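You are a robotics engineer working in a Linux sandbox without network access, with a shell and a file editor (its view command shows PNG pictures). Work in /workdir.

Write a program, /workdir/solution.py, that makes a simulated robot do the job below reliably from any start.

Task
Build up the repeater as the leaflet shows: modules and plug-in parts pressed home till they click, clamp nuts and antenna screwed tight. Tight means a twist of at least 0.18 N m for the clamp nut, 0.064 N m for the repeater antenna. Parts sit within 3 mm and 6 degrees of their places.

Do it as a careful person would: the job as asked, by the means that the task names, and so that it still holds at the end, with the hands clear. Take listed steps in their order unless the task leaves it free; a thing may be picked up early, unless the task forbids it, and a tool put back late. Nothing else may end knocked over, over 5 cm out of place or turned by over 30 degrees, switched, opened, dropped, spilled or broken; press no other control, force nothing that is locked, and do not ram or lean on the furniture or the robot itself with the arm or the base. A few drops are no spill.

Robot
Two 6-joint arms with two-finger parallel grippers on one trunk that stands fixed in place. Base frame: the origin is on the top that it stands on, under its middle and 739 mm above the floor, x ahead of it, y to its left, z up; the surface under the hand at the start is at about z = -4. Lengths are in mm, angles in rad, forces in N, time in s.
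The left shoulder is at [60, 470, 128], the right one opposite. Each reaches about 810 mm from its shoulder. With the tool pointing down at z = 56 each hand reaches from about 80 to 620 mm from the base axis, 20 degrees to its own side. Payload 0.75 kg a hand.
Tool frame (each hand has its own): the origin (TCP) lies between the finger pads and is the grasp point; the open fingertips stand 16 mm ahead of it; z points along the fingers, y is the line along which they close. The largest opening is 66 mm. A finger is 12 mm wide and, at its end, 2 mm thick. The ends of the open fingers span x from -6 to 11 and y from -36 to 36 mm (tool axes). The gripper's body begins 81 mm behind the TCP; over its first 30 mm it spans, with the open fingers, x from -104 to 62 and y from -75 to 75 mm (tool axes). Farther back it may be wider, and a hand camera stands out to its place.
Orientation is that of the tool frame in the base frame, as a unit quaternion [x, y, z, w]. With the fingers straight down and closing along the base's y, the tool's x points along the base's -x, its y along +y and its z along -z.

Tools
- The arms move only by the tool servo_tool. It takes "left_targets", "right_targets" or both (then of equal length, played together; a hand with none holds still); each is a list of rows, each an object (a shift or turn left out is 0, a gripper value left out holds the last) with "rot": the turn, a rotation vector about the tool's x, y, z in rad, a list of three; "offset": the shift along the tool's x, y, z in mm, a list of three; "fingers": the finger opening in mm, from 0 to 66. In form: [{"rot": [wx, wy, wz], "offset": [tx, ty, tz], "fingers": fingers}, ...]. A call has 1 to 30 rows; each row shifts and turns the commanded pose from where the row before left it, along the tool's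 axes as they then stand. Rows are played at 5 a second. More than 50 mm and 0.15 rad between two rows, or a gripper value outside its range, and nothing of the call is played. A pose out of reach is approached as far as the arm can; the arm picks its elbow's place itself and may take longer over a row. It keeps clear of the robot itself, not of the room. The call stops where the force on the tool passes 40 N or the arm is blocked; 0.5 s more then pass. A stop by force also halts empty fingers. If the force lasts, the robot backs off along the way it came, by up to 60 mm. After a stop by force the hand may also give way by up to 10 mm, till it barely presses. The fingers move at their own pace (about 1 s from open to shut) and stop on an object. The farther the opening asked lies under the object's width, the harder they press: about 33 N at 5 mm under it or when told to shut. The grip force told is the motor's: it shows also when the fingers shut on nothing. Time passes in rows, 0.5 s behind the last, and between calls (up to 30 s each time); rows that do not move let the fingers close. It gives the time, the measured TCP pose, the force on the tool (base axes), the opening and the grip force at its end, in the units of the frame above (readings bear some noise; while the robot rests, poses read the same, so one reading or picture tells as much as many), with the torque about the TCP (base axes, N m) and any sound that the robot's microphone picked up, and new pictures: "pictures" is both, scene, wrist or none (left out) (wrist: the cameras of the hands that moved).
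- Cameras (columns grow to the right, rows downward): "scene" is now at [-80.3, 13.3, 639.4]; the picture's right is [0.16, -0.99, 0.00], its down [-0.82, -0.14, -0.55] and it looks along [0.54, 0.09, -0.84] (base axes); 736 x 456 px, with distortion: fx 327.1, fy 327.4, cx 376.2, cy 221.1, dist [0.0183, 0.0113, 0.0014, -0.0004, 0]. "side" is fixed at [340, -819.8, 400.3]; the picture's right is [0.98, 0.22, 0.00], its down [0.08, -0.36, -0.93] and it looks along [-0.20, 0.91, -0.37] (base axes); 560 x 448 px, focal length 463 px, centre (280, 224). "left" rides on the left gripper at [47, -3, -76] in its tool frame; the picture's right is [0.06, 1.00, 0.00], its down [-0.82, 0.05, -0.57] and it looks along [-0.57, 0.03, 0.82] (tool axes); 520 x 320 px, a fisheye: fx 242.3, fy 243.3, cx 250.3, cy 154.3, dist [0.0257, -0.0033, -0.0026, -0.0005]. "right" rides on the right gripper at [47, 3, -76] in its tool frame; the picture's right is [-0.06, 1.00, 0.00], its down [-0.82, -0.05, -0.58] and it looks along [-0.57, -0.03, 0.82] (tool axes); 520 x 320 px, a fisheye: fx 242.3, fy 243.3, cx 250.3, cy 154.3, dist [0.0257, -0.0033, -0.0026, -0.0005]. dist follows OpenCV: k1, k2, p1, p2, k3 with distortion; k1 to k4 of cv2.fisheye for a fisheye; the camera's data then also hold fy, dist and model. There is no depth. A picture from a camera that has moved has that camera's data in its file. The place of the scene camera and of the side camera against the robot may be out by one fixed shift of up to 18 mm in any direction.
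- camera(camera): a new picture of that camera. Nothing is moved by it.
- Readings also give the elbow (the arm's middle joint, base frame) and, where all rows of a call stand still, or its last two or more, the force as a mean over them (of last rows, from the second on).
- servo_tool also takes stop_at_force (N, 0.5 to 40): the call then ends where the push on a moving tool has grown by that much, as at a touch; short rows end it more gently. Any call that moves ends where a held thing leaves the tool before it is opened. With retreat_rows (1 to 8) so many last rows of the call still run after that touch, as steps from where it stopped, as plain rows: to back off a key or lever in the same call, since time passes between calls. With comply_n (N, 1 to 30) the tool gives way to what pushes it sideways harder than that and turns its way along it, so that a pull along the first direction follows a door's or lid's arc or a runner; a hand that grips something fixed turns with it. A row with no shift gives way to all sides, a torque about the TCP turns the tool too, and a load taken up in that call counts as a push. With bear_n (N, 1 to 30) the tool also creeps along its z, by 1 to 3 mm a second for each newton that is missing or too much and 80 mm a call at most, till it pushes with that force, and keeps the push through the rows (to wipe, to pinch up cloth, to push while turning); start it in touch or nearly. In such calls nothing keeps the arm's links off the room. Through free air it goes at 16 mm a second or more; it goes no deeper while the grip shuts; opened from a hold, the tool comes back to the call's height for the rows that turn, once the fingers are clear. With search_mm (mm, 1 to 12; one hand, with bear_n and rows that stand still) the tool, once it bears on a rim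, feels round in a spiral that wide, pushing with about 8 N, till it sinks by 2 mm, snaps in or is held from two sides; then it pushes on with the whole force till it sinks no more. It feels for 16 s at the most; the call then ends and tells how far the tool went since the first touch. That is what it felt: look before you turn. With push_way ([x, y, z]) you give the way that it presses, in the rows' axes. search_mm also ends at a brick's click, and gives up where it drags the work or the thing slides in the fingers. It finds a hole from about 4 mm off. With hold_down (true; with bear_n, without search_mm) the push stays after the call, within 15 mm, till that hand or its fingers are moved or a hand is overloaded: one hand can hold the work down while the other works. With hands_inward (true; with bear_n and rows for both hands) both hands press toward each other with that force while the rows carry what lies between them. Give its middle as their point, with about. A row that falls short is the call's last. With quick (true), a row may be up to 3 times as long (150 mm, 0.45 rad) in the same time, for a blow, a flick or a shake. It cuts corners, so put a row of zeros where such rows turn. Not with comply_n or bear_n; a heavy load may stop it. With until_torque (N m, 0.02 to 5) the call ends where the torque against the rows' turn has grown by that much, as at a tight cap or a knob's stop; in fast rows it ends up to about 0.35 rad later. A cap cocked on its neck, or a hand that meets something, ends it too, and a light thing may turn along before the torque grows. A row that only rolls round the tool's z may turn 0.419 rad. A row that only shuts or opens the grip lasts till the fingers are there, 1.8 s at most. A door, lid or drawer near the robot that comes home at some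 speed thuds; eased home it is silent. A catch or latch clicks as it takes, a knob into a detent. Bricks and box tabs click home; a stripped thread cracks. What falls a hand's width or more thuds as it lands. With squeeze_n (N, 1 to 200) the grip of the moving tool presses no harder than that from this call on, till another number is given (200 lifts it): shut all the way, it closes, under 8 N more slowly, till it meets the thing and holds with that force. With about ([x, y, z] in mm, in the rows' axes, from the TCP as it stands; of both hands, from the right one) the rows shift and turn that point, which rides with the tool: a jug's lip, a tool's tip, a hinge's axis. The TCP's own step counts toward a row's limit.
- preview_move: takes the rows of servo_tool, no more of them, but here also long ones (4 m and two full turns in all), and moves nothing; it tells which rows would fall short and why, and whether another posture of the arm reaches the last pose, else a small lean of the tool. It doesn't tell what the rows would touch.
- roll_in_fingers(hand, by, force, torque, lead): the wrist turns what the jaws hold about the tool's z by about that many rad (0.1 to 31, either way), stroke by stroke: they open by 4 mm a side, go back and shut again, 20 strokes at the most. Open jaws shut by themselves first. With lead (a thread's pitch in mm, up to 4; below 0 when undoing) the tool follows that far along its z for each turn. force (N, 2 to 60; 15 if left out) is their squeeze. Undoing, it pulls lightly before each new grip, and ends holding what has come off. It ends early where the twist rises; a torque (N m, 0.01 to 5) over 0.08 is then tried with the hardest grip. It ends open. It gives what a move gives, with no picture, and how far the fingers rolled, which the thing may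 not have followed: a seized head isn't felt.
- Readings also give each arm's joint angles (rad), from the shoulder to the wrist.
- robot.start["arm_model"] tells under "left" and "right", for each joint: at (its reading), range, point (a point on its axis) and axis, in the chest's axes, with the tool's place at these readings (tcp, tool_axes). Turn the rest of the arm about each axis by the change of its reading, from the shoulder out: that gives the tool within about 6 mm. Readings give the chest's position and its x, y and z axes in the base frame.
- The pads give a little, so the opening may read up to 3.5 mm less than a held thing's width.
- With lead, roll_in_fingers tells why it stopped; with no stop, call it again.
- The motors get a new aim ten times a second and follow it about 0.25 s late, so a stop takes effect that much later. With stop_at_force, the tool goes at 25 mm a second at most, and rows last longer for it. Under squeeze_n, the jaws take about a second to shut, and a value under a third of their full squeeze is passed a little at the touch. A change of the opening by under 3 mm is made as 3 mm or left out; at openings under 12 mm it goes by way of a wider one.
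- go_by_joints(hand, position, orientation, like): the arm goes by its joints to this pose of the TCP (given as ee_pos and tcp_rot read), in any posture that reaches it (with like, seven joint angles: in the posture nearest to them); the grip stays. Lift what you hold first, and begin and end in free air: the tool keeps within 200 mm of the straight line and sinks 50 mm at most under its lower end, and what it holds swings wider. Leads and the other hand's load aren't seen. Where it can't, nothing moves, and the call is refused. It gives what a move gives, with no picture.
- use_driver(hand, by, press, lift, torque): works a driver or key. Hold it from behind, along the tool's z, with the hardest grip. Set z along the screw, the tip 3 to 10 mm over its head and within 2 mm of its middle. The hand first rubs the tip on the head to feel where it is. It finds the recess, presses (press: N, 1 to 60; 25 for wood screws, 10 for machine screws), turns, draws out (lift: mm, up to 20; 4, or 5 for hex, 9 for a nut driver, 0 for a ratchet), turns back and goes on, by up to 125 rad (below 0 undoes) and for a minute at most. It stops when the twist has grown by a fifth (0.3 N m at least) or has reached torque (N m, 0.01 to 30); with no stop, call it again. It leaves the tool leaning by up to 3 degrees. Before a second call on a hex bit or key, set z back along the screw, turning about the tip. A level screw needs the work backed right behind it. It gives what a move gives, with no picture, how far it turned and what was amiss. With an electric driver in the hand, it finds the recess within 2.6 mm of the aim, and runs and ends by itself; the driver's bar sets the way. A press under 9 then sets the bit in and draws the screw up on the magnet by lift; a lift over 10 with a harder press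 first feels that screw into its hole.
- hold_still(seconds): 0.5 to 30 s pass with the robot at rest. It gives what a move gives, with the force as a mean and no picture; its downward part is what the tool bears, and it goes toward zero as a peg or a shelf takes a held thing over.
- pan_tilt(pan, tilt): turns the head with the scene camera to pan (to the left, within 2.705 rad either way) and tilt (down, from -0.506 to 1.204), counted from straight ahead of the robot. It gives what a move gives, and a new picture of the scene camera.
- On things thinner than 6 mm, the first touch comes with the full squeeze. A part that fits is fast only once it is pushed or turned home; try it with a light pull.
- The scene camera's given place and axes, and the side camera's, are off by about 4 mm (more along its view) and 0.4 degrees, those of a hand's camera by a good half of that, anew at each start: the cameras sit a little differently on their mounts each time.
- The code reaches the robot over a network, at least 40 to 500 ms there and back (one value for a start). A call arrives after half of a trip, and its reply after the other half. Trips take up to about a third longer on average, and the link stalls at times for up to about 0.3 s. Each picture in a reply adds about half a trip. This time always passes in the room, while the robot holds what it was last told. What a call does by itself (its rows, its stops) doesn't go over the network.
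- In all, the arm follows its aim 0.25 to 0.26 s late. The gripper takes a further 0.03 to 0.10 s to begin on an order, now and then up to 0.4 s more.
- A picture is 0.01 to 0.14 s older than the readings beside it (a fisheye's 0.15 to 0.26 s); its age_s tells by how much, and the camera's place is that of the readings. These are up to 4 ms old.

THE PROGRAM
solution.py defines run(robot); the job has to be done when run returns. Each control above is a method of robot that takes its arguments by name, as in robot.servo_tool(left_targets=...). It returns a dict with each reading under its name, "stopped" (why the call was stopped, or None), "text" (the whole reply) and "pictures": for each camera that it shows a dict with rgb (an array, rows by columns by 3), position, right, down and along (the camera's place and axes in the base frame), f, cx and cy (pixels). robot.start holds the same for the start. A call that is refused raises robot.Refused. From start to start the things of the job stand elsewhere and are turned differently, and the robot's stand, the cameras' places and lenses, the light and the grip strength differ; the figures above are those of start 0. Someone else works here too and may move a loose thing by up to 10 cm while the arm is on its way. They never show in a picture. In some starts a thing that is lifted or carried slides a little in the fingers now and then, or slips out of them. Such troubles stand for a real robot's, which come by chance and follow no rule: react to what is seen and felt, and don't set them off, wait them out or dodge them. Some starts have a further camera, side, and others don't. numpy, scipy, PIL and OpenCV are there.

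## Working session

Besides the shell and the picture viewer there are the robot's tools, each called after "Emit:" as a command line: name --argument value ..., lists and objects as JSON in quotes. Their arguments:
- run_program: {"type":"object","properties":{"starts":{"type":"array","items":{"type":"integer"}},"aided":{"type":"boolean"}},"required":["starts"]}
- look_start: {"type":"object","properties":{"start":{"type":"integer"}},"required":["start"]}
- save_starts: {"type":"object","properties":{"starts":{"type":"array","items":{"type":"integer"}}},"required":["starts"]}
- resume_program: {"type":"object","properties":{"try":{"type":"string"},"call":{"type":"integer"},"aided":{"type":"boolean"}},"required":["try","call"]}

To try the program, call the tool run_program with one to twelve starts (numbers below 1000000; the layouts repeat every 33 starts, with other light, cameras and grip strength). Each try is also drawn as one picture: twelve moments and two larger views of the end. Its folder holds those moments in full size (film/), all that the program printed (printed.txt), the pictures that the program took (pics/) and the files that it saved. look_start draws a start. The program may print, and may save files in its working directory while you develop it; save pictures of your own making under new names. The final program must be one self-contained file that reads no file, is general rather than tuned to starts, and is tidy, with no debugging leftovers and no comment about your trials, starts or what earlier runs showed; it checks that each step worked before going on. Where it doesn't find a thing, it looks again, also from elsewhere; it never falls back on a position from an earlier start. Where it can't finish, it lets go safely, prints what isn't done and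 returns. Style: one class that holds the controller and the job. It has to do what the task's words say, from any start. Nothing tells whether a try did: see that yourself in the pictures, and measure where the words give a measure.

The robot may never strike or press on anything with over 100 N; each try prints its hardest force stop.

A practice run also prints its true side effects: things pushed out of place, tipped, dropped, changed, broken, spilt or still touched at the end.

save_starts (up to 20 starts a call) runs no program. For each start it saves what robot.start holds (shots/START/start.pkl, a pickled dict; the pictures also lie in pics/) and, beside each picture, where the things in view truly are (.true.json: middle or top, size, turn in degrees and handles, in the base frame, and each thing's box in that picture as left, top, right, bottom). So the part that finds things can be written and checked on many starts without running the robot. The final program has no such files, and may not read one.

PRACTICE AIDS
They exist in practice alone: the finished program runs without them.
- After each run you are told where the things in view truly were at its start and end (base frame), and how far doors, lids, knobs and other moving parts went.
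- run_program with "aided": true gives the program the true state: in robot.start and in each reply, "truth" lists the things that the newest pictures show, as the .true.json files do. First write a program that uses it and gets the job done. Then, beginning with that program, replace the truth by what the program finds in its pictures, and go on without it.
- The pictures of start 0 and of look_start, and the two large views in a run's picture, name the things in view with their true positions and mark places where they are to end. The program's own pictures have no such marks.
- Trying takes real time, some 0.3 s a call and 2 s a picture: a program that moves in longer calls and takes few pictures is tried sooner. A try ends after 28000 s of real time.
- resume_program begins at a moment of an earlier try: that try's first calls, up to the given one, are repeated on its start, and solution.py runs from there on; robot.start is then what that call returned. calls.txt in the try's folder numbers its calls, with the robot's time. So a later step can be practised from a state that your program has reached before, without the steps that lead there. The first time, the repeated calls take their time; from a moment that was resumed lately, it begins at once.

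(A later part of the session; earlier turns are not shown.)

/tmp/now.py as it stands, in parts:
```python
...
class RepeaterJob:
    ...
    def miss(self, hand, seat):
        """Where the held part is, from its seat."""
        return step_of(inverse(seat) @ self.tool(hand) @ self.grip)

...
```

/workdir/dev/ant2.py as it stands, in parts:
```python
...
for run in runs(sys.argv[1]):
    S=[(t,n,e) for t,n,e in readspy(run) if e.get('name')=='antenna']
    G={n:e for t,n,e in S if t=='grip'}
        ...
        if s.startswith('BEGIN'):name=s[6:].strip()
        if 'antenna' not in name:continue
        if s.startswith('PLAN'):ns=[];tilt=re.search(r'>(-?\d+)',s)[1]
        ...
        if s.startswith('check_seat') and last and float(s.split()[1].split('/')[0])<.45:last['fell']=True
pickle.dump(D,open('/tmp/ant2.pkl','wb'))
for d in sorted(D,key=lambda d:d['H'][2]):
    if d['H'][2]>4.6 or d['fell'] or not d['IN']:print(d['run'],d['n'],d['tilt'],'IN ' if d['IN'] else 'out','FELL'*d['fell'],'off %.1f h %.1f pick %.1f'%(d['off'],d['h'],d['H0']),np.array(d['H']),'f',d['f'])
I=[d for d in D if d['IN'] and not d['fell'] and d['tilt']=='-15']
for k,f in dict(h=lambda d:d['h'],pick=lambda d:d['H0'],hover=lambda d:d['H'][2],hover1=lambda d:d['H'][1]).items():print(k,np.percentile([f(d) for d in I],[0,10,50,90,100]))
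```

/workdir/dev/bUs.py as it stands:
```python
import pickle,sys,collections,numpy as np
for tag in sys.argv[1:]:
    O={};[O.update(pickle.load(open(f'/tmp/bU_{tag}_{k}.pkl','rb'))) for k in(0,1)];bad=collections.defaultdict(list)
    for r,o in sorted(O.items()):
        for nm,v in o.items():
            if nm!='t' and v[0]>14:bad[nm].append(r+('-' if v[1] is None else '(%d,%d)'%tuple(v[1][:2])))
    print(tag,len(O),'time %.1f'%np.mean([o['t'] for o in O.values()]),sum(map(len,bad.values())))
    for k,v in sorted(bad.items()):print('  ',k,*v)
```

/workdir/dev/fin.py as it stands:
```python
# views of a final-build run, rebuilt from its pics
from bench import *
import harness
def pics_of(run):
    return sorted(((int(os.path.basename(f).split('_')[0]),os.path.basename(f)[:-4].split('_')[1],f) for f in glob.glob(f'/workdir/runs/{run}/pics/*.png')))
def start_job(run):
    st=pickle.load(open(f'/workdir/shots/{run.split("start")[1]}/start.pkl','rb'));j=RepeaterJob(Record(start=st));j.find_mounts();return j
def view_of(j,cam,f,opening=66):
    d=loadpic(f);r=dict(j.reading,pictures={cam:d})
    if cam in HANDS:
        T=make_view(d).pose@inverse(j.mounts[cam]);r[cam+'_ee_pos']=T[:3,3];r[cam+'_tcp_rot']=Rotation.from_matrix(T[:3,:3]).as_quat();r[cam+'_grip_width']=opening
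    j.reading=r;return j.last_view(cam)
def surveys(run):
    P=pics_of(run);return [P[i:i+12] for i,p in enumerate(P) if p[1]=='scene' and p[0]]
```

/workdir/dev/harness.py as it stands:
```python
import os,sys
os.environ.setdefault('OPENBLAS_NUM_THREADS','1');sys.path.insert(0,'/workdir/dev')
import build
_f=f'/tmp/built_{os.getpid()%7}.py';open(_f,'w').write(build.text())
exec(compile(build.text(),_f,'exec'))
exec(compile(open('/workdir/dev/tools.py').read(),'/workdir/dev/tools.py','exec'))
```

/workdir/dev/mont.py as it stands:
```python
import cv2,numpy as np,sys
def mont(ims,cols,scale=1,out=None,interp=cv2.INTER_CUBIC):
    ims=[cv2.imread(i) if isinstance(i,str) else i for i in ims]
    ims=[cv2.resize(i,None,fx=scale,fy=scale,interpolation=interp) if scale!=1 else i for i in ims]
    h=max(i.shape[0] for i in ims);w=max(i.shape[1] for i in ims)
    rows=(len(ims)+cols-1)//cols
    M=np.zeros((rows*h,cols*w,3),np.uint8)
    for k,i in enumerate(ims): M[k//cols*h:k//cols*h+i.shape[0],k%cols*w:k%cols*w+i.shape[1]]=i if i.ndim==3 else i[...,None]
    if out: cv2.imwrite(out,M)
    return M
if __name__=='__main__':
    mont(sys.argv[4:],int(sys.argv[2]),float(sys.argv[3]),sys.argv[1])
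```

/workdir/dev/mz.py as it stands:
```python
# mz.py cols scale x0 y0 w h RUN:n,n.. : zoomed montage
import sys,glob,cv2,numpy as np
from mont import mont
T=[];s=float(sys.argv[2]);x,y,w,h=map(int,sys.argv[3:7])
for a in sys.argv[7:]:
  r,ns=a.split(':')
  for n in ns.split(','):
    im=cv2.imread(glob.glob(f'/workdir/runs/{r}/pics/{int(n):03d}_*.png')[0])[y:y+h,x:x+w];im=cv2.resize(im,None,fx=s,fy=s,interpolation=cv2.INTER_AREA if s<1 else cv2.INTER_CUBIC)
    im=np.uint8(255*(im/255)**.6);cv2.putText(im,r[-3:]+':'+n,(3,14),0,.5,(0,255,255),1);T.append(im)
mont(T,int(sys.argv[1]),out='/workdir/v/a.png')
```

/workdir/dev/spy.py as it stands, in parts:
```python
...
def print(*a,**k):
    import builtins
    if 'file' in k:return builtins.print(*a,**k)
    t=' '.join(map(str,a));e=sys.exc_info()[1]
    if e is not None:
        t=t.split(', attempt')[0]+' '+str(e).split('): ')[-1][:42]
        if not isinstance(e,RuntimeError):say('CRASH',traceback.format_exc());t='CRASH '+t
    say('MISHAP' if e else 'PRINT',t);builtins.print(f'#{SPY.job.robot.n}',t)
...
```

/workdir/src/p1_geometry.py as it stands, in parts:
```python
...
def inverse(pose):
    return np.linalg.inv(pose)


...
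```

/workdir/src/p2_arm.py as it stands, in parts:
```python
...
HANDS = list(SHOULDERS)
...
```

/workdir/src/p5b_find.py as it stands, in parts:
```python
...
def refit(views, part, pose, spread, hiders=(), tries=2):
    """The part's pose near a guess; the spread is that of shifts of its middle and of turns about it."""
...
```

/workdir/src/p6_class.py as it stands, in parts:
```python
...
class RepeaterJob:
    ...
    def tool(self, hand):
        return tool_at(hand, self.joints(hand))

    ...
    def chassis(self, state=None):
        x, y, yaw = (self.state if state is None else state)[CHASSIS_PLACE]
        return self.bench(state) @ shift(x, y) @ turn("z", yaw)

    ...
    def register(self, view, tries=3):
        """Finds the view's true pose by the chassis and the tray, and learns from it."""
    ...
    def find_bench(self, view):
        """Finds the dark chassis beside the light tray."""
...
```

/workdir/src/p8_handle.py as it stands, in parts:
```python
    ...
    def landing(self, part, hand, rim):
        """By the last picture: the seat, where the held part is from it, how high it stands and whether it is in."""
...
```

View /workdir/v/a.png

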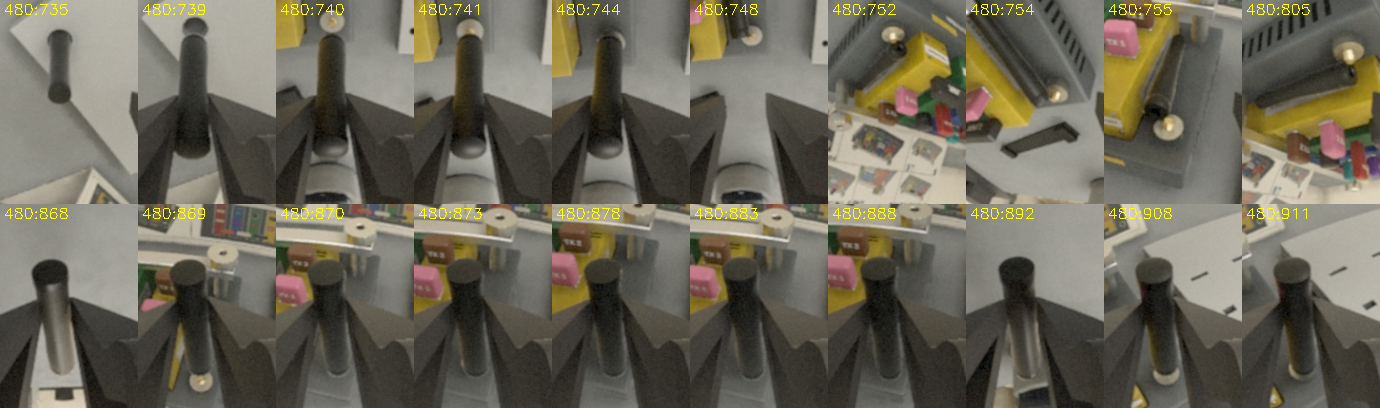

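```bash
cd /workdir/dev && cat > u5.py <<'E'
# u5.py RUN first: chains (approach,lift,...) : antenna landing numbers of a final-build run
from fin import *
from mont import mont
np.set_printoptions(precision=1,suppress=True)
run=sys.argv[1];j=start_job(run);P=pics_of(run);S=surveys(run)[0]
for n,cam,f in S:
    v=view_of(j,cam,f);j.find_bench(v) if cam=='scene' else j.register(v)
for p in j.parts[:-1]:p.seated=True;p.pose=j.chassis()@p.seat
a=j.parts[-1];spans=[tuple(map(int,s.split('-'))) for s in sys.argv[2:]];T=[]
for n,cam,f in P:
    if spans[0][0]-70<n<spans[0][0] and cam in HANDS:j.register(view_of(j,cam,f,12))
for lo,hi in spans:
    first=True
    for n,cam,f in P:
        if not lo<=n<=hi:continue
        j.held=None;v=view_of(j,cam,f,11);tool=j.tool(cam)
        if first:
            G=[inverse(g) for g in a.grasps.poses if (tool@inverse(g))[2,2]>.9]
            r=max((refit([v],a,tool@g,np.kron(np.eye(2),tool[:3,:3])*[2,.6,2,.012,.04,.012]) for g in G),key=lambda r:r.share)
            j.grip=inverse(tool)@r.pose;j.grips,j.shares=[j.grip],[.72];first=False
        j.held=a;m=j.landing(a,cam,9);ax=m.seat[:3,:3].T@tool[:3,1];ax=np.array([[ax[1],-ax[0]],ax[:2]])
        print(n,ax@m.miss[:2],'h %.1f tool %.1f'%(m.miss[2],(tool-m.seat)[2,3]),'%.2f'%j.shares[-1],'IN'*bool(m.entered),end=' | ')
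    print()
E
python u5.py 040_start483 787-791 824-894 913-917 942-1012 1030-1034; python u5.py 040_start480 740-744 869-888 907-911
```

```text
787 [-0.9  0.1] h 43.3 tool 115.1 0.89  | 788 [-3.3 -0.9] h 22.4 tool 94.4 0.81  | 791 [-1.4  0.3] h 7.5 tool 81.4 0.74  | 
824 [0.7 1.7] h 37.1 tool 96.8 0.76  | 825 [-0.3 -0.1] h 19.3 tool 78.7 0.77  | 828 [-6.3 -0.4] h 11.2 tool 70.4 0.70  | 833 [-0.6  0.2] h 12.0 tool 71.0 0.69  | 838 [ 0.5 -0.3] h 12.3 tool 71.2 0.68  | 843 [-6.9 -0.3] h 10.6 tool 70.8 0.65  | 848 [-2.7 -0.5] h 13.2 tool 70.7 0.63  | 853 [4.1 1.6] h 13.7 tool 72.9 0.58  | 858 [1.3 0.6] h 5.5 tool 64.6 0.59 IN | 863 [-6.7 -2.5] h 13.7 tool 70.7 0.60  | 868 [2.3 0.3] h 15.5 tool 72.9 0.62  | 873 [-3.8  1.2] h 4.4 tool 63.9 0.60 IN | 879 [0.  0.1] h 12.6 tool 72.4 0.60  | 884 [-5.3 -1.1] h 3.0 tool 63.8 0.60  | 889 [-2.8  1. ] h 3.1 tool 63.6 0.58 IN | 894 [ 3.5 -0.5] h 0.9 tool 61.1 0.62 IN | 
913 [-0.5  0.2] h 41.9 tool 101.9 0.70  | 914 [0.2 0.7] h 19.9 tool 80.4 0.63  | 917 [4.9 1. ] h 16.2 tool 77.2 0.64  | 
942 [-0.3 -0.6] h 39.5 tool 87.0 0.74  | 943 [-0.1  0.2] h 20.8 tool 68.4 0.83  | 946 [-1.4  0. ] h 2.6 tool 56.9 0.68 IN | 951 [-0.  -0.5] h 11.4 tool 59.4 0.63  | 956 [ 0.8 -0.5] h 11.2 tool 59.6 0.71  | 961 [3.4 2.1] h 5.0 tool 59.7 0.70  | 966 [6.1 1.6] h 4.4 tool 59.8 0.64  | 971 [2.6 2.6] h 4.9 tool 59.6 0.70 IN | 976 [-2.1  0.2] h 11.5 tool 59.4 0.67  | 981 [ 6.  -1.2] h 5.9 tool 59.4 0.67  | 987 [3.6 2.4] h 5.5 tool 59.5 0.68  | 992 [ 1.4 -0.1] h 12.7 tool 59.5 0.63  | 997 [2.2 0.6] h 3.7 tool 59.3 0.64 IN | 1002 [6.9 3. ] h 5.4 tool 59.6 0.65  | 1007 [-3.2 -1.7] h 11.3 tool 59.1 0.66  | 1012 [5.4 0.4] h 9.5 tool 57.7 0.57  | 
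1030 [2.1 0.1] h 42.6 tool 102.6 0.66  | 1031 [2.3 0.6] h 24.9 tool 84.6 0.74  | 1034 [1.2 0.6] h 6.4 tool 66.7 0.68 IN | 
740 [2.6 0. ] h 40.9 tool 114.5 0.72  | 741 [1.2 0.1] h 21.2 tool 93.5 0.82  | 744 [-1.9 -0.6] h 10.0 tool 81.8 0.74  | 
869 [0.7 0.4] h 40.4 tool 103.4 0.73  | 870 [7.8 2.3] h 23.0 tool 86.0 0.70  | 873 [6.6 1.9] h 11.0 tool 73.5 0.61  | 878 [10.9  0.6] h 3.4 tool 67.0 0.68  | 883 [7.7 1.8] h 10.2 tool 73.7 0.61  | 888 [10.8  1.3] h 5.9 tool 67.8 0.67  | 
907 [3.2 1.5] h 43.5 tool 104.4 0.77  | 908 [1.1 0.6] h 21.0 tool 82.3 0.72  | 911 [1.1 1.3] h 9.8 tool 70.5 0.69  | 
```

```bash
cd /workdir/dev; sed -e "s/e.get('name')=='antenna'/'nut' in str(e.get('name'))/; s/if 'antenna' not in name/if 'nut' not in name/; s/^for d in sorted.*/for d in D:/; s/if d\['H'\]\[2\]>4.6 or d\['fell'\] or not d\['IN'\]/if d['IN'] and (d['H'][2]>7.2 or d['fell'])/; s/ and d\['tilt'\]=='-15'//; s/if s.startswith('check_seat') and last.*/if s.startswith('MISHAP') and last and 'stand' in s and n-last['n']<7:last['fell']=True/; s/ant2.pkl/nut2.pkl/" ant2.py > nut2.py; echo "print(len(I),len(D))" >> nut2.py; python nut2.py 030,031,032,033,036,037,038 | tail -32; sed -n 49,58p ../src/p5_kit.py; sed -n 1,22p ../src/p5_kit.py
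```

```text
295 213 -15 IN   off 0.4 h 7.0 pick 7.7 [7.  7.2 7.3] f 13.7
265 344 -30 IN   off 0.9 h 6.4 pick 9.0 [8.3 8.  7.7] f 11.1
268 311 -15 IN   off 0.5 h 6.5 pick 8.3 [7.4 7.7 7.6] f 10.4
269 333 -30 IN   off 1.1 h 7.3 pick 8.9 [8.6 8.1 8.1] f 12.8
271 327 52 IN   off 0.6 h 6.4 pick 7.4 [6.4 7.4 7.4] f 6.5
272 213 -30 IN   off 0.4 h 6.5 pick 9.0 [7.9 7.8 7.9] f 14.4
282 200 -15 IN   off 0.2 h 6.5 pick 8.2 [8.1 8.3 8.4] f 11.8
286 329 0 IN   off 0.9 h 7.0 pick 9.3 [7.7 9.1 8.5] f 13.2
299 210 45 IN   off 2.3 h 7.7 pick 7.0 [7.4 7.8 7.7] f 3.8
306 224 -22 IN   off 0.5 h 7.0 pick 5.9 [6.7 7.1 7.4] f 13.0
307 311 38 IN   off 0.2 h 7.4 pick 7.0 [6.3 7.3 7.3] f 8.1
308 211 45 IN   off 0.2 h 6.7 pick 8.1 [7.3 7.4 7.4] f 9.2
313 220 38 IN   off 0.1 h 6.7 pick 8.4 [7.7 8.  8.2] f 12.3
369 324 -7 IN   off 0.2 h 7.2 pick 8.3 [7.6 7.8 7.8] f 14.2
373 208 -15 IN   off 1.3 h 7.4 pick 8.7 [7.6 7.4 7.3] f 7.7
389 233 -22 IN   off 0.6 h 7.0 pick 7.2 [7.6 7.6 7.7] f 12.9
393 203 -22 IN   off 0.3 h 6.9 pick 7.5 [7.1 7.4 7.3] f 13.3
394 225 -15 IN   off 1.0 h 7.1 pick 10.4 [9.1 7.3 7.3] f 14.6
395 303 0 IN  FELL off 1.4 h 7.4 pick 9.1 [8.2 7.5 7.4] f 13.5
398 324 -15 IN   off 0.8 h 7.3 pick 8.6 [7.8 7.7 7.6] f 12.2
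409 241 -22 IN   off 0.9 h 7.3 pick 7.4 [7.3 7.4 7.2] f 11.2
410 198 -7 IN   off 0.4 h 6.9 pick 10.0 [9.1 7.3 7.3] f 13.6
433 236 -22 IN   off 0.4 h 6.6 pick 7.6 [7.2 7.7 7.7] f 10.7
436 320 -7 IN   off 0.7 h 7.0 pick 8.2 [7.2 7.2 7.2] f 13.0
441 219 -15 IN   off 1.8 h 5.8 pick 7.3 [7.9 7.7 7.8] f 9.6
h [3.8 5.6 6.4 7.  7.7]
pick [ 4.5  5.9  6.9  8.2 10.4]
hover [4.2 5.9 6.6 7.4 8.5]
hover1 [4.  5.9 6.6 7.4 9.1]
145 150
    return Record(
        proud=proud, tilt=tilt, sides=np.array(list(itertools.product((-1, 1), repeat=3))) * side,
        lift=75.0 if kind == "module" else 40.0,
        name=name, kind=kind, paint=paint, model=shape, seat=shift(*seat), depth=depth, spots=np.reshape(spots, (-1, 7)),
        middle=middle, size=high - low, top=high[2], balls=np.c_[skin, np.zeros(len(skin))],
        rests=[shift(z=-place(rest, corners - middle)[:, 2].min()) @ rest @ shift(*-middle) for rest in rests],
        twins=turn("z", np.arange(turns) * 2 * np.pi / turns),
        grasps=Record(poses=grasps[:, :16].reshape(-1, 4, 4), widths=grasps[:, 16], costs=grasps[:, 17],
                      final=grasps[:, 18] > 0, views=views),
        tints=[paint], stands=[], holder=None, pose=None, trace=None, sure=False, seated=False, ruled_out=[], misses=0)


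def pinches(frame, width, points, angles, depths, final=True, cost=0.0):
    """Grasps that close along a frame's y, come from its z turned by an angle, and reach a depth past a point.

    Each row holds the tool's pose in the part's frame, the width, a cost and whether the part can be
    seated from it. Earlier points and depths are preferred.
    """
    rows = []
    for (i, point), angle, (k, depth), flip in itertools.product(enumerate(points), angles, enumerate(depths), (0, np.pi)):
        pose = shift(*point) @ frame @ turn("y", np.pi + angle * DEG) @ turn("z", flip) @ shift(*(depth * EZ - FINGER_TIP))
        rows.append(np.r_[pose.ravel(), width, cost + 0.35 * i + 0.3 * k, final])
    return np.array(rows)


def fits_hand(shape, rows):
    """Which grasps keep the hand off the part, and the fingertips too when it stands off."""
    poses, body = rows[:, :16].reshape(-1, 4, 4), [(shape, np.eye(4))]
    return ((clearance(balls_at(poses, HAND_BALLS), body) > 8)
            & (clearance(balls_at(poses, finger_balls(rows[0, 16] + 4)), body) > 1)
            & (clearance(balls_at(poses @ shift(z=-STANDOFF), finger_balls(0)), body) > 6))
```

```bash
cd /workdir; ls; wc -l src/*; diff -r src src_bak_ctx16 | head -100
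```

```text
dev
ds
final_034.py
final_039.py
pics
runs
shots
solution.py
src
src_bak_ctx10
src_bak_ctx11
src_bak_ctx12
src_bak_ctx13
src_bak_ctx14
src_bak_ctx15
src_bak_ctx16
src_bak_ctx7
src_bak_ctx8
src_bak_ctx9
start0
v
    15 src/p0_head.py
    88 src/p1_geometry.py
   126 src/p2_arm.py
   378 src/p3_vision.py
    60 src/p4_things.py
   178 src/p5_kit.py
   291 src/p5b_find.py
   362 src/p6_class.py
   166 src/p6b_search.py
   123 src/p7_plan.py
   335 src/p8_handle.py
   118 src/p9_job.py
  2240 total
diff -r src/p3_vision.py src_bak_ctx16/p3_vision.py
193c193
<         result |= (enter < leave) & ((leave if inside else enter) > 0) & (leave < 1)
---
>         result |= (enter < leave) & ((leave if inside else enter) > 0) & (enter < 1)
diff -r src/p5b_find.py src_bak_ctx16/p5b_find.py
180,184d179
< def is_over(part, shape, pose):
<     """Whether the part's middle is known to lie over a model at a pose."""
<     return part.pose is not None and np.isfinite(on_top(place(part.pose, part.middle[None]), [(shape, pose)])).all()
< 
< 
diff -r src/p6_class.py src_bak_ctx16/p6_class.py
290c290
<                 elif is_over(part, TRAY, tray):
---
>                 elif part.pose is not None and np.isfinite(on_top(place(part.pose, part.middle[None]), [(TRAY, tray)])).all():
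diff -r src/p9_job.py src_bak_ctx16/p9_job.py
47,56d46
<     def clear_chassis(self, part):
<         """Looks closely at other loose parts that seem to lie on the chassis, and sets them aside if they do."""
<         for other in self.parts:
<             if other is part or other.seated or not is_over(other, CHASSIS, self.chassis()):
<                 continue
<             if not self.inspect(other, []):
<                 other.pose = None
<             elif is_over(other, CHASSIS, self.chassis()):
<                 self.set_aside(other)
< 
74d63
<             self.clear_chassis(part)
```

```bash
cd /workdir; cat src/p8_handle.py
```

```text
    # ------------------------------------------------------------ handling

    def check_grip(self, hand):
        """Finds in the last picture how the held part sits in the fingers. A single unclear picture is passed over."""
        part, tool = self.held, self.tool(hand)
        view = make_view(self.reading["pictures"][hand])
        view.pose, view.leniency = tool @ nudged(self.mounts[hand], self.state[MOUNTS[hand]]), 0.5
        result, slid = find_grip(view, part, tool, self.grips, max(self.shares[-2:]))
        self.shares.append(result.share)
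        if max(self.shares[-2:]) < UNCLEAR or self.opening(hand) < 3:
            raise RuntimeError("it is not seen in the fingers")
        if result.share >= UNCLEAR:
            # The outline of the dark knob tells little of its distance.
            pose = plumbed(view, part, result.pose, tool @ self.grips[0]) if part.kind == "knob" else result.pose
            self.grip = inverse(tool) @ pose
            if slid:
                self.grips[1:] = *self.grips[1:][-1:], self.grip
        part.pose = tool @ self.grip

    def approach(self, part, hand, pose, opening):
        """Takes the tool to a pose near the part, and finds the part anew from there."""
        self.travel(hand, joints_for(hand, pose), fingers=opening, pictures="wrist")
        view = self.last_view(hand)
        view.leniency = 0.4
        result = refit([view], part, part.pose, RESTING * 1.5, self.hiders(part))
        if result.found[0] < 0.5 * result.sought[0] - 3:
            raise RuntimeError("it is not where it was")
        if result.share > 0.5 and result.sought[0] > 10:
            part.pose = result.pose

    def pick(self, part, move):
        """Takes the part up. Grasps like this one count as a little worse from now on, so that a new attempt differs."""
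        hand, grasps = move.hand, part.grasps
        alike = (grasps.poses[:, :3, 2] @ (part.twins @ move.grasp)[:, :3, 2].T).max(1) > 0.96
        grasps.costs = grasps.costs + 0.6 * (alike & (grasps.widths == move.width))
        self.approach(part, hand, part.pose @ move.grasp @ shift(z=-STANDOFF), OPEN)
        goal = part.pose @ move.grasp
        self.glide(hand, goal @ shift(z=-STANDOFF + 8), 3, fingers=min(move.width + PICK_GAPE, OPEN))
        self.trim(hand)
        self.glide(hand, goal, 6, 2)
        self.settle(hand)
        self.fingers(hand, 0)
        part.misses = part.misses + 1 if self.opening(hand) < 3 else 0
        if part.misses > 1:
            part.ruled_out.append(place(part.pose, part.middle))
            part.pose = None
        if abs(self.opening(hand) - move.width + 1) > 4:
            raise RuntimeError("the fingers did not close on it")
        grip = inverse(self.tool(hand)) @ part.pose
        grip[1, 3] -= place(grip, move.grasp[:3, 3])[1]
        self.held, self.grip = part, grip @ inverse(move.twin)
        self.grips, self.shares = [self.grip], [0.72]
        self.glide(hand, shift(z=part.lift) @ goal, 8, 2, pictures="wrist")
        self.check_grip(hand)
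        if self.shares[-1] < UNCLEAR:
            self.grope(part, hand, goal @ self.grip)
            raise RuntimeError("it has slid too far in the fingers")

    def let_go(self, hand, gape):
        """Opens the fingers by the gape and draws them back."""
        self.relax(hand, 1.0)
        part, self.held = self.held, None
        part.pose = self.tool(hand) @ self.grip
        self.fingers(hand, min(self.opening(hand) + gape + 1, OPEN))

    def put(self, part, hand, pose):
        self.travel(hand, joints_for(hand, shift(z=25) @ pose @ inverse(self.grip)), pictures="wrist")
        self.check_grip(hand)
        self.check_room(hand, pose)
        goal = pose @ inverse(self.grip)
        self.glide(hand, shift(z=7) @ goal, 6)
        self.trim(hand)
        self.glide(hand, shift(z=-1.5) @ goal, 3)
        self.let_go(hand, PICK_GAPE)
        part.pose = pose
        self.glide(hand, goal @ shift(z=-STANDOFF), 8)

    def grope(self, part, hand, pose):
        """Lowers a part that may hang lower than is known toward a pose, and lets go once it bears on something."""
        lags = [np.inf] * 2
        for goal in between(tool_at(hand, self.goals[hand]), pose @ inverse(self.grip), 5):
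            self.glide(hand, goal, 3)
            lags.append(self.lag(hand)[2])
            if lags[-1] > lags[-3] + 7:
                break
        self.let_go(hand, PICK_GAPE)
        part.pose = pose
        self.glide(hand, leaned(hand, self.tool(hand) @ shift(z=-STANDOFF)), 8)

    def lay_down(self, part, hand):
        """Sets the held part on the table, as low as its grip allows."""
        rests = turn("y", np.pi + np.arange(-75, 76, 3) * DEG) @ self.grip
        rests[:, :3, 3] -= place(rests, part.middle)
        rests[:, 2, 3] -= place(rests, part.balls[:, :3])[..., 2].min(1)
        stops, seen = self.stops_for(part, rests), self.shares[-1] >= UNCLEAR
        tools = stops @ inverse(self.grip)
        joints = joints_for(hand, np.array([tools, shift(z=40 if seen else part.lift + 10) @ tools, tools @ shift(z=-STANDOFF)]))
        cost = (20 * place(stops, part.middle)[:, 2] / part.size.max() + 0.01 * rows_for(joints[0] - self.joints(hand))
                + 20 * np.maximum(0.2 - joint_room(joints).min(0), 0))
        order, bodies = np.argsort(cost), self.bodies(part)
        order = order[joint_room(joints[:, order]).min(0) > -0.05]
        for batch in np.array_split(order, len(order) // 100 + 1):
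            good = batch[self.room_at(hand, joints[0, batch], min(self.opening(hand) + PICK_GAPE, OPEN), bodies) > -0.5]
            if len(good) and seen:
                return self.put(part, hand, stops[good[0]])
            if len(good):
                self.travel(hand, joints[1, good[0]])
                return self.grope(part, hand, stops[good[0]])
        raise RuntimeError("there is no room to set it down")

    def drag(self, part):
        """Drags a part that can't be gripped into the open, with the fingertips on its top."""
        touch, planned = self.plan_drag(part), part.pose
        hand, push = touch.hand, 15 if part.size.max() > 100 else 6
        self.approach(part, hand, shift(z=30) @ touch.pose, touch.width)
        start = shift(*place(part.pose, part.middle)[:2] - place(planned, part.middle)[:2]) @ touch.pose
        self.glide(hand, shift(z=12) @ start, 4)
        self.trim(hand)
        self.glide(hand, shift(z=3) @ start, 3)
        self.glide(hand, start, 2, 3, push=push)
        self.glide(hand, shift(*touch.way) @ start, 4, 2, push=push)
        if self.lag(hand)[2] > -4:
            part.pose = shift(*(touch.way + self.lag(hand)[:3])[:2]) @ part.pose
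        self.glide(hand, shift(*touch.way + 30 * EZ) @ start, 8)

    def find_seat(self, part, hand):
        """The part's seat, as the last picture shows it from where the hand is reckoned to be."""
        view = self.last_view(hand)
        self.register(view)
        seat = self.camera_of(view, self.state) @ inverse(view.pose) @ self.chassis() @ part.seat
        if self.held:
            self.check_grip(hand)
        hosts = [host for host in self.parts[:4] if host.seated and part.kind in PLUGS
                 and abs(host.seat[0, 3] - part.seat[0, 3]) < 30]
        if hosts:
            spread = [0.8, 0.8, 0.4, 0.003, 0.003, 0.006]
            found = [refit([view], host, seat @ inverse(part.seat) @ host.seat, spread, self.hiders(host)).pose
                     @ inverse(host.seat) @ part.seat for host in hosts]
            seat = nudged(seat, np.mean([difference(pose, seat) for pose in found], 0))
        return seat

    def landing(self, part, hand, rim):
        """By the last picture: the seat, where the held part is from it, how high it stands and whether it is in."""
        seat = self.find_seat(part, hand)
        tool = inverse(seat) @ self.tool(hand)
        miss = step_of(tool @ self.grip)
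        height = miss[2] + abs(miss[[4, 3]]) @ part.size[:2] / 2
        off = norm(miss[:2])
        if part.kind == "nut":
            entered = off < 2.6 and -3 < miss[2] - part.proud < 1.8
        elif part.kind == "antenna":
            entered = off < 4 and -3 < miss[2] - part.proud < max(5.5 - 1.5 * off, 2.7)
        else:
            play = max(5 - 1.5 * off, 2.3) if part.kind == "key" else 2.3
            entered = off < 5 and height < (rim - 6.7 if part.kind == "knob" else max(rim - 3.2, part.proud + play))
        return Record(seat=seat, miss=miss[:3], height=height, entered=entered)

    def hover(self, part, hand):
        """Brings the held part over its seat, and gives that."""
        seat = self.chassis() @ part.seat
        self.check_room(hand, shift(z=part.lift - 15) @ seat)
        self.travel(hand, joints_for(hand, shift(z=part.lift) @ seat @ inverse(self.grip)), pictures="wrist")
        seat = self.find_seat(part, hand)
        self.check_room(hand, shift(z=part.depth + 5) @ seat)
        self.glide(hand, shift(z=part.depth + 11) @ seat @ inverse(self.grip), 8, 2, pictures="wrist")
        self.trim(hand)
        return self.find_seat(part, hand)

    def check_room(self, hand, pose):
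        """Makes sure that the hand can bring the held part, as that sits in the fingers now, to a pose."""
        tool = pose @ inverse(self.grip)
        room = clearance(balls_at(tool, np.r_[HAND_BALLS, finger_balls(self.opening(hand))]), self.bodies())
        if room < -2.5 or joint_room(joints_for(hand, tool)) < -0.08:
            raise RuntimeError("it has slid too far in the fingers")

    def check_hold(self, part, hand, seat):
        """Makes sure that the part is held well enough to be seated."""
        self.check_room(hand, seat @ shift(z=part.proud))
        if clearance(np.r_[FINGER_TIP - 2 * EZ, 0][None], [(part.model, self.grip)]) > 0:
            raise RuntimeError("it hangs by its edge")

    def insert(self, part, hand):
        """Lowers the held part into its seat. Where it lands on the rim, the next likeliest place is tried."""
        seat, rim, (dip, push) = self.hover(part, hand), part.depth, LANDINGS[part.kind]
        offsets, bias = np.stack(np.mgrid[-7:7.1:0.25, -7:7.1:0.25], -1), np.zeros(2)
        chances = (3 + norm(offsets) ** 2 / 2 + 0.6 * (offsets @ self.grip[1, :2]) ** 2) ** -2
        for _ in range(14):
            self.check_hold(part, hand, seat)
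            aim = offsets.reshape(-1, 2)[ndimage.gaussian_filter(chances, 3).argmax()]
            above, near, down = seat @ shift(*aim - bias, rim + np.array([4, 3 - dip, -dip])) @ inverse(self.grip)
            self.glide(hand, above, 2)
            if part.kind == "knob":
                self.feel(hand)
            else:
                lower = shift(z=-np.clip(self.lag(hand)[2] - 1, 0, 7))
                self.glide(hand, lower @ near, 1.2)
                self.glide(hand, lower @ down, 1, 2, push=push, pictures="wrist")
            bias += 0.6 * np.clip(self.lag(hand)[:3] @ seat[:3, :2] - bias, -2.5, 2.5)
            landing = self.landing(part, hand, rim)
            if landing.entered and part.kind in PLUGS:
                # A hand at a slant jams under a hard push; the fingertips then press the part home later.
                hardest = 31 if self.tool(hand)[2, 2] < -0.85 or part.kind == "key" else 24
                self.push_home(hand, shift(z=-max(landing.miss[2], 2)) @ self.tool(hand), 13, hardest)
                if not self.clicked:
                    self.relax(hand, 6, pictures="wrist")
                    landing = self.landing(part, hand, rim)
            # The tall key would tip over if it were let go before it clicks.
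            if self.clicked or (landing.entered and (part.kind != "key" or landing.miss[2] < 2.5)):
                break
            seat, rim = landing.seat, min(max(landing.height, rim + 0.2), part.depth + (0 if part.kind == "module" else 3))
            chances *= 1 - 0.85 * np.exp(-(norm(offsets - landing.miss[:2]) / 1.1) ** 4)
            chances *= 1 - 0.3 * np.exp(-norm(offsets - aim) ** 2)
            self.relax(hand)
            self.glide(hand, shift(z=8) @ self.tool(hand), 3)
        else:
            raise RuntimeError("it does not go in")
        if part.kind not in PLUGS:
            self.sink(part, hand, landing.seat @ shift(*landing.miss[:2], part.proud) @ inverse(self.grip))
        self.let_go(hand, SEAT_GAPE + 1)
        self.check_seat(part, hand)

    def sink(self, part, hand, pose):
        """Lowers a part that has entered its seat till it rests there, as it should at this tool pose."""
        # The ends of the dark antenna are hard to see, so it is felt whether it stands on something.
        probe = 7 * (part.kind == "antenna")
        self.glide(hand, shift(z=-probe) @ pose, 1.5, 2, push=6 if part.kind == "module" else 2)
        height = (self.tool(hand) - pose)[2, 3]
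        if height > 7 or (probe and height < -probe / 2):
            raise RuntimeError("it does not come to rest in its seat")

    def feel(self, hand):
        """Lowers the held part lightly, and feels round till it sinks."""
        self.command("servo_tool", **{f"{hand}_targets": [{}] * 3}, bear_n=4, search_mm=3.5,
                     push_way=(-self.tool(hand)[2, :3]).tolist())
        self.take_aim(hand)
        self.relax(hand, 5, pictures="wrist")

    def push_home(self, hand, pose, push, hardest):
        """Pushes down toward a tool pose, harder whenever it stalls, till there is a click; gives the height left."""
        height, limit = (self.tool(hand) - pose)[2, 3], min(hardest, 32)
        while not self.clicked and height > -4 and push < hardest and norm(self.reading[f"{hand}_contact_force"]) < limit:
            self.glide(hand, shift(z=max(height - 2, 0)) @ pose, 2, 3, push=push)
            height, before = (self.tool(hand) - pose)[2, 3], height
            push += 5 if before - height < 1.5 else 2
        return height

    def check_seat(self, part, hand):
        """Draws the open hand back, and looks whether the part stands in its seat."""
        self.glide(hand, leaned(hand, self.tool(hand) @ shift(z=-STANDOFF)), 6, 2, pictures="wrist")
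        view = self.last_view(hand)
        view.leniency = 0.5
        self.register(view)
        sway = 1.5 + part.tilt * 6
        result = refit([view], part, part.pose, np.array([sway, sway, 3, part.tilt / 2, part.tilt / 2, 0.02]), self.hiders(part), 3)
        part.pose = result.pose
        if not self.clicked and not (result.share > 0.45 and self.in_seat(part)):
            raise RuntimeError("it does not stand in its seat")

    def in_seat(self, part):
        """Whether the part stands in its seat, if not yet home. The antenna's foot is hard to see, so its middle counts."""
        pose = max(inverse(self.chassis() @ part.seat) @ part.pose @ part.twins, key=lambda pose: pose[0, 0])
        level = part.middle[2] if part.kind == "antenna" else part.top - part.size[2]
        play = {"module": 10, "antenna": 7}.get(part.kind, 5)
        off, turned = norm(place(pose, level * EZ)[:2]), step_of(pose)[3:]
        return off < 4.5 and -5 < pose[2, 3] < part.proud + play and norm(turned[:2]) < part.tilt and abs(turned[2]) < 0.25

    def press(self, part):
        """Presses a part that stands in its seat home with the shut fingertips."""
        seat = self.chassis() @ part.seat
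        touch = self.plan_touch(part, seat, place(seat, min(part.top, 60) * EZ))
        if touch is None:
            raise RuntimeError("no hand can press it")
        self.travel(touch.hand, joints_for(touch.hand, shift(z=30) @ touch.pose), fingers=0)
        self.glide(touch.hand, shift(z=part.proud + 1) @ touch.pose, 3)
        height = self.push_home(touch.hand, touch.pose, 6, 50)
        self.glide(touch.hand, shift(z=30) @ touch.pose, 8)
        if not self.clicked and not -4 < height < 1:
            raise RuntimeError("it does not click")

    def roll(self, hand, angle, **options):
        """Turns the tool about its own axis."""
        count = int(abs(angle) / 0.41) + 1
        self.aims[hand], self.goals[hand] = self.aims[hand] @ turn("z", angle), self.goals[hand] + (0, 0, 0, 0, 0, angle)
        self.command("servo_tool", **{f"{hand}_targets": [{"rot": [0, 0, angle / count]}] * count}, **options)

    def stroke(self, part, hand, pose, angle, push=0.0, **options):
        """Grips a part at a tool pose, turns it and goes back open; gives whether its twist ended the turn."""
        start = joints_for(hand, leaned(hand, pose))
        self.relax(hand, goal=start)
        self.fingers(hand, 0)
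        if abs(self.opening(hand) - part.grasps.widths[0]) > 3:
            raise RuntimeError("the fingers did not close on it")
        if push:
            self.relax(hand, push, self.goals[hand])
        self.roll(hand, angle, **options)
        stop = self.reading["stopped"]
        if push and not stop:
            self.relax(hand, goal=self.goals[hand])
        self.fingers(hand, part.size[0] + PICK_GAPE)
        if stop and "torque" not in stop:
            raise RuntimeError(stop)
        if stop:
            self.take_aim(hand)
        self.roll(hand, start[5] - self.goals[hand][5])
        return bool(stop)

    def screw(self, part):
        """Runs a part down its thread and tightens it."""
        hold = shift(z=max(part.top - 24, 3.5) + FINGER_TIP[2]) @ turn("y", np.pi)
        seat, torque = self.chassis() @ part.seat, TORQUES[part.kind]
        hand = min(HANDS, key=lambda hand: norm(seat[:3, 3] - SHOULDERS[hand]))
        start = turn("z", joints_for(hand, seat @ hold)[5] + STROKE / 2) @ shift(z=np.clip((part.pose - seat)[2, 3], 0, part.proud))
        above = leaned(hand, seat @ start @ hold @ shift(z=-STANDOFF))
        self.travel(hand, joints_for(hand, above), fingers=part.size[0] + PICK_GAPE, pictures="wrist")
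        seat = self.find_seat(part, hand)
        part.pose = seat @ start
        self.glide(hand, leaned(hand, part.pose @ hold), 6, 2)
        self.settle(hand)
        for count in range(14):
            grasp = part.pose @ hold @ shift(-part.size[0] / 10)
            if (self.stroke(part, hand, part.pose @ hold, STROKE, 3.0 * (count == 0), until_torque=0.6 * torque)
                    and any(self.stroke(part, hand, grasp, 1.0, until_torque=1.05 * torque) for _ in range(4))):
                break
            part.pose[2, 3] = max(part.pose[2, 3] - PITCH * STROKE / (2 * np.pi), seat[2, 3])
        else:
            raise RuntimeError("it does not get tight")
        # A stop turns the hand back a little, so the last strokes go on till the pads slip.
        for _ in range(3):
            self.stroke(part, hand, grasp, 0.6)
        reckoned = part.pose[2, 3]
        self.check_seat(part, hand)
        if min(reckoned, part.pose[2, 3]) > seat[2, 3] + 3.4:
            raise RuntimeError("it is tight before it is down")
```

```bash
cd /workdir; cat src/p9_job.py
```

```text
    # ------------------------------------------------------------ the whole job

    def back_off(self):
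        """After a mishap: frees the busy hand, and sets down what it holds."""
        hand, part = self.busy, self.held
        if hand is None:
            return
        self.relax(hand)
        if part and self.opening(hand) < 3:
            part.pose, self.held = self.tool(hand) @ self.grip, None
            middle = place(part.pose, part.middle)
            part.pose[:3, 3] += on_top(middle[None], self.supports(part))[0] + 10 * EZ - middle
        elif part and self.clicked:
            self.let_go(hand, 0)
        close = self.room_at(hand, self.joints(hand), self.opening(hand), self.bodies()) < 10
        if self.held:
            if close:
                self.glide(hand, leaned(hand, shift(z=part.lift - 10) @ self.tool(hand)), 6)
            self.lay_down(part, hand)
        elif close:
            self.fingers(hand, min(self.opening(hand) + 4, OPEN))
            self.glide(hand, leaned(hand, self.tool(hand) @ shift(z=-STANDOFF)), 6)

    def set_aside(self, part):
        """Moves a loose part into the open; gives whether there was a way to."""
        move = self.plan(part, aside=True)
        if move:
            self.pick(part, move)
            self.put(part, move.hand, move.stop)
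        return bool(move)

    def uncover(self, part):
        """Sets loose parts that lie on this one, or on its trace, aside; gives whether there were any."""
        moved = False
        for other in self.parts:
            pose = part.trace if part.pose is None else part.pose
            if other is part or other.seated or other.pose is None or pose is None:
                continue
            if part.pose is None and np.median(other.size) < 0.7 * np.median(part.size):
                continue
            if (clearance(balls_at(other.pose, other.balls), [(part.model, pose)]) < 12
                    and self.inspect(other, []) and (part.pose is None or lies_on(other, part))):
                moved |= self.set_aside(other)
        return moved

    def clear_chassis(self, part):
        """Looks closely at other loose parts that seem to lie on the chassis, and sets them aside if they do."""
        for other in self.parts:
            if other is part or other.seated or not is_over(other, CHASSIS, self.chassis()):
                continue
            if not self.inspect(other, []):
                other.pose = None
            elif is_over(other, CHASSIS, self.chassis()):
                self.set_aside(other)

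    def fetch(self, part):
        """Takes the part up so that it can be seated, if need be by way of the table; gives the hand."""
        for _ in range(7):
            move = self.plan(part)
            if move is None:
                self.drag(part)
                self.locate(part)
                continue
            self.pick(part, move)
            if move.stop is None:
                return move.hand
            self.put(part, move.hand, move.stop)
        raise RuntimeError("no grasp leads to its place")

    def install(self, part):
        """Takes a part from wherever it is to its seat and makes it fast."""
        if not self.clicked:
            self.clear_chassis(part)
            self.uncover(part)
            self.locate(part)
            if self.uncover(part) or (not part.sure and self.set_aside(part)):
                self.locate(part)
            if not self.in_seat(part):
                self.insert(part, self.fetch(part))
        if part.kind in TORQUES:
            self.screw(part)
        elif part.kind != "bar" and not self.clicked:
            self.press(part)
        part.pose, part.seated, self.clicked = self.chassis() @ part.seat, True, False

    def attempt(self, what, step, *arguments):
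        """Does a step, and anew after each mishap; gives whether it got done."""
        for count in range(ATTEMPTS):
            try:
                if count:
                    self.back_off()
                step(*arguments)
                return True
            except (RuntimeError, ValueError, IndexError, cv2.error, self.robot.Refused) as trouble:
                print(f"{what}, attempt {count + 1}: {trouble}")
        return False

    def withdraw(self):
        self.back_off()
        self.park()

    def build(self):
        """Fits the parts in the leaflet's order, as far as it gets, and takes the hands away."""
        self.find_mounts()
        if self.attempt("looking round", self.take_stock):
            for part in self.parts:
                if not self.attempt(part.name, self.install, part):
                    break
        if not self.attempt("withdrawing", self.withdraw):
            print("Not done: taking the hands away.")
        undone = [part.name for part in self.parts if not part.seated]
        print(f"Not done: {', '.join(undone)}." if undone else "The repeater is built up.")


def run(robot):
    RepeaterJob(robot).build()
```

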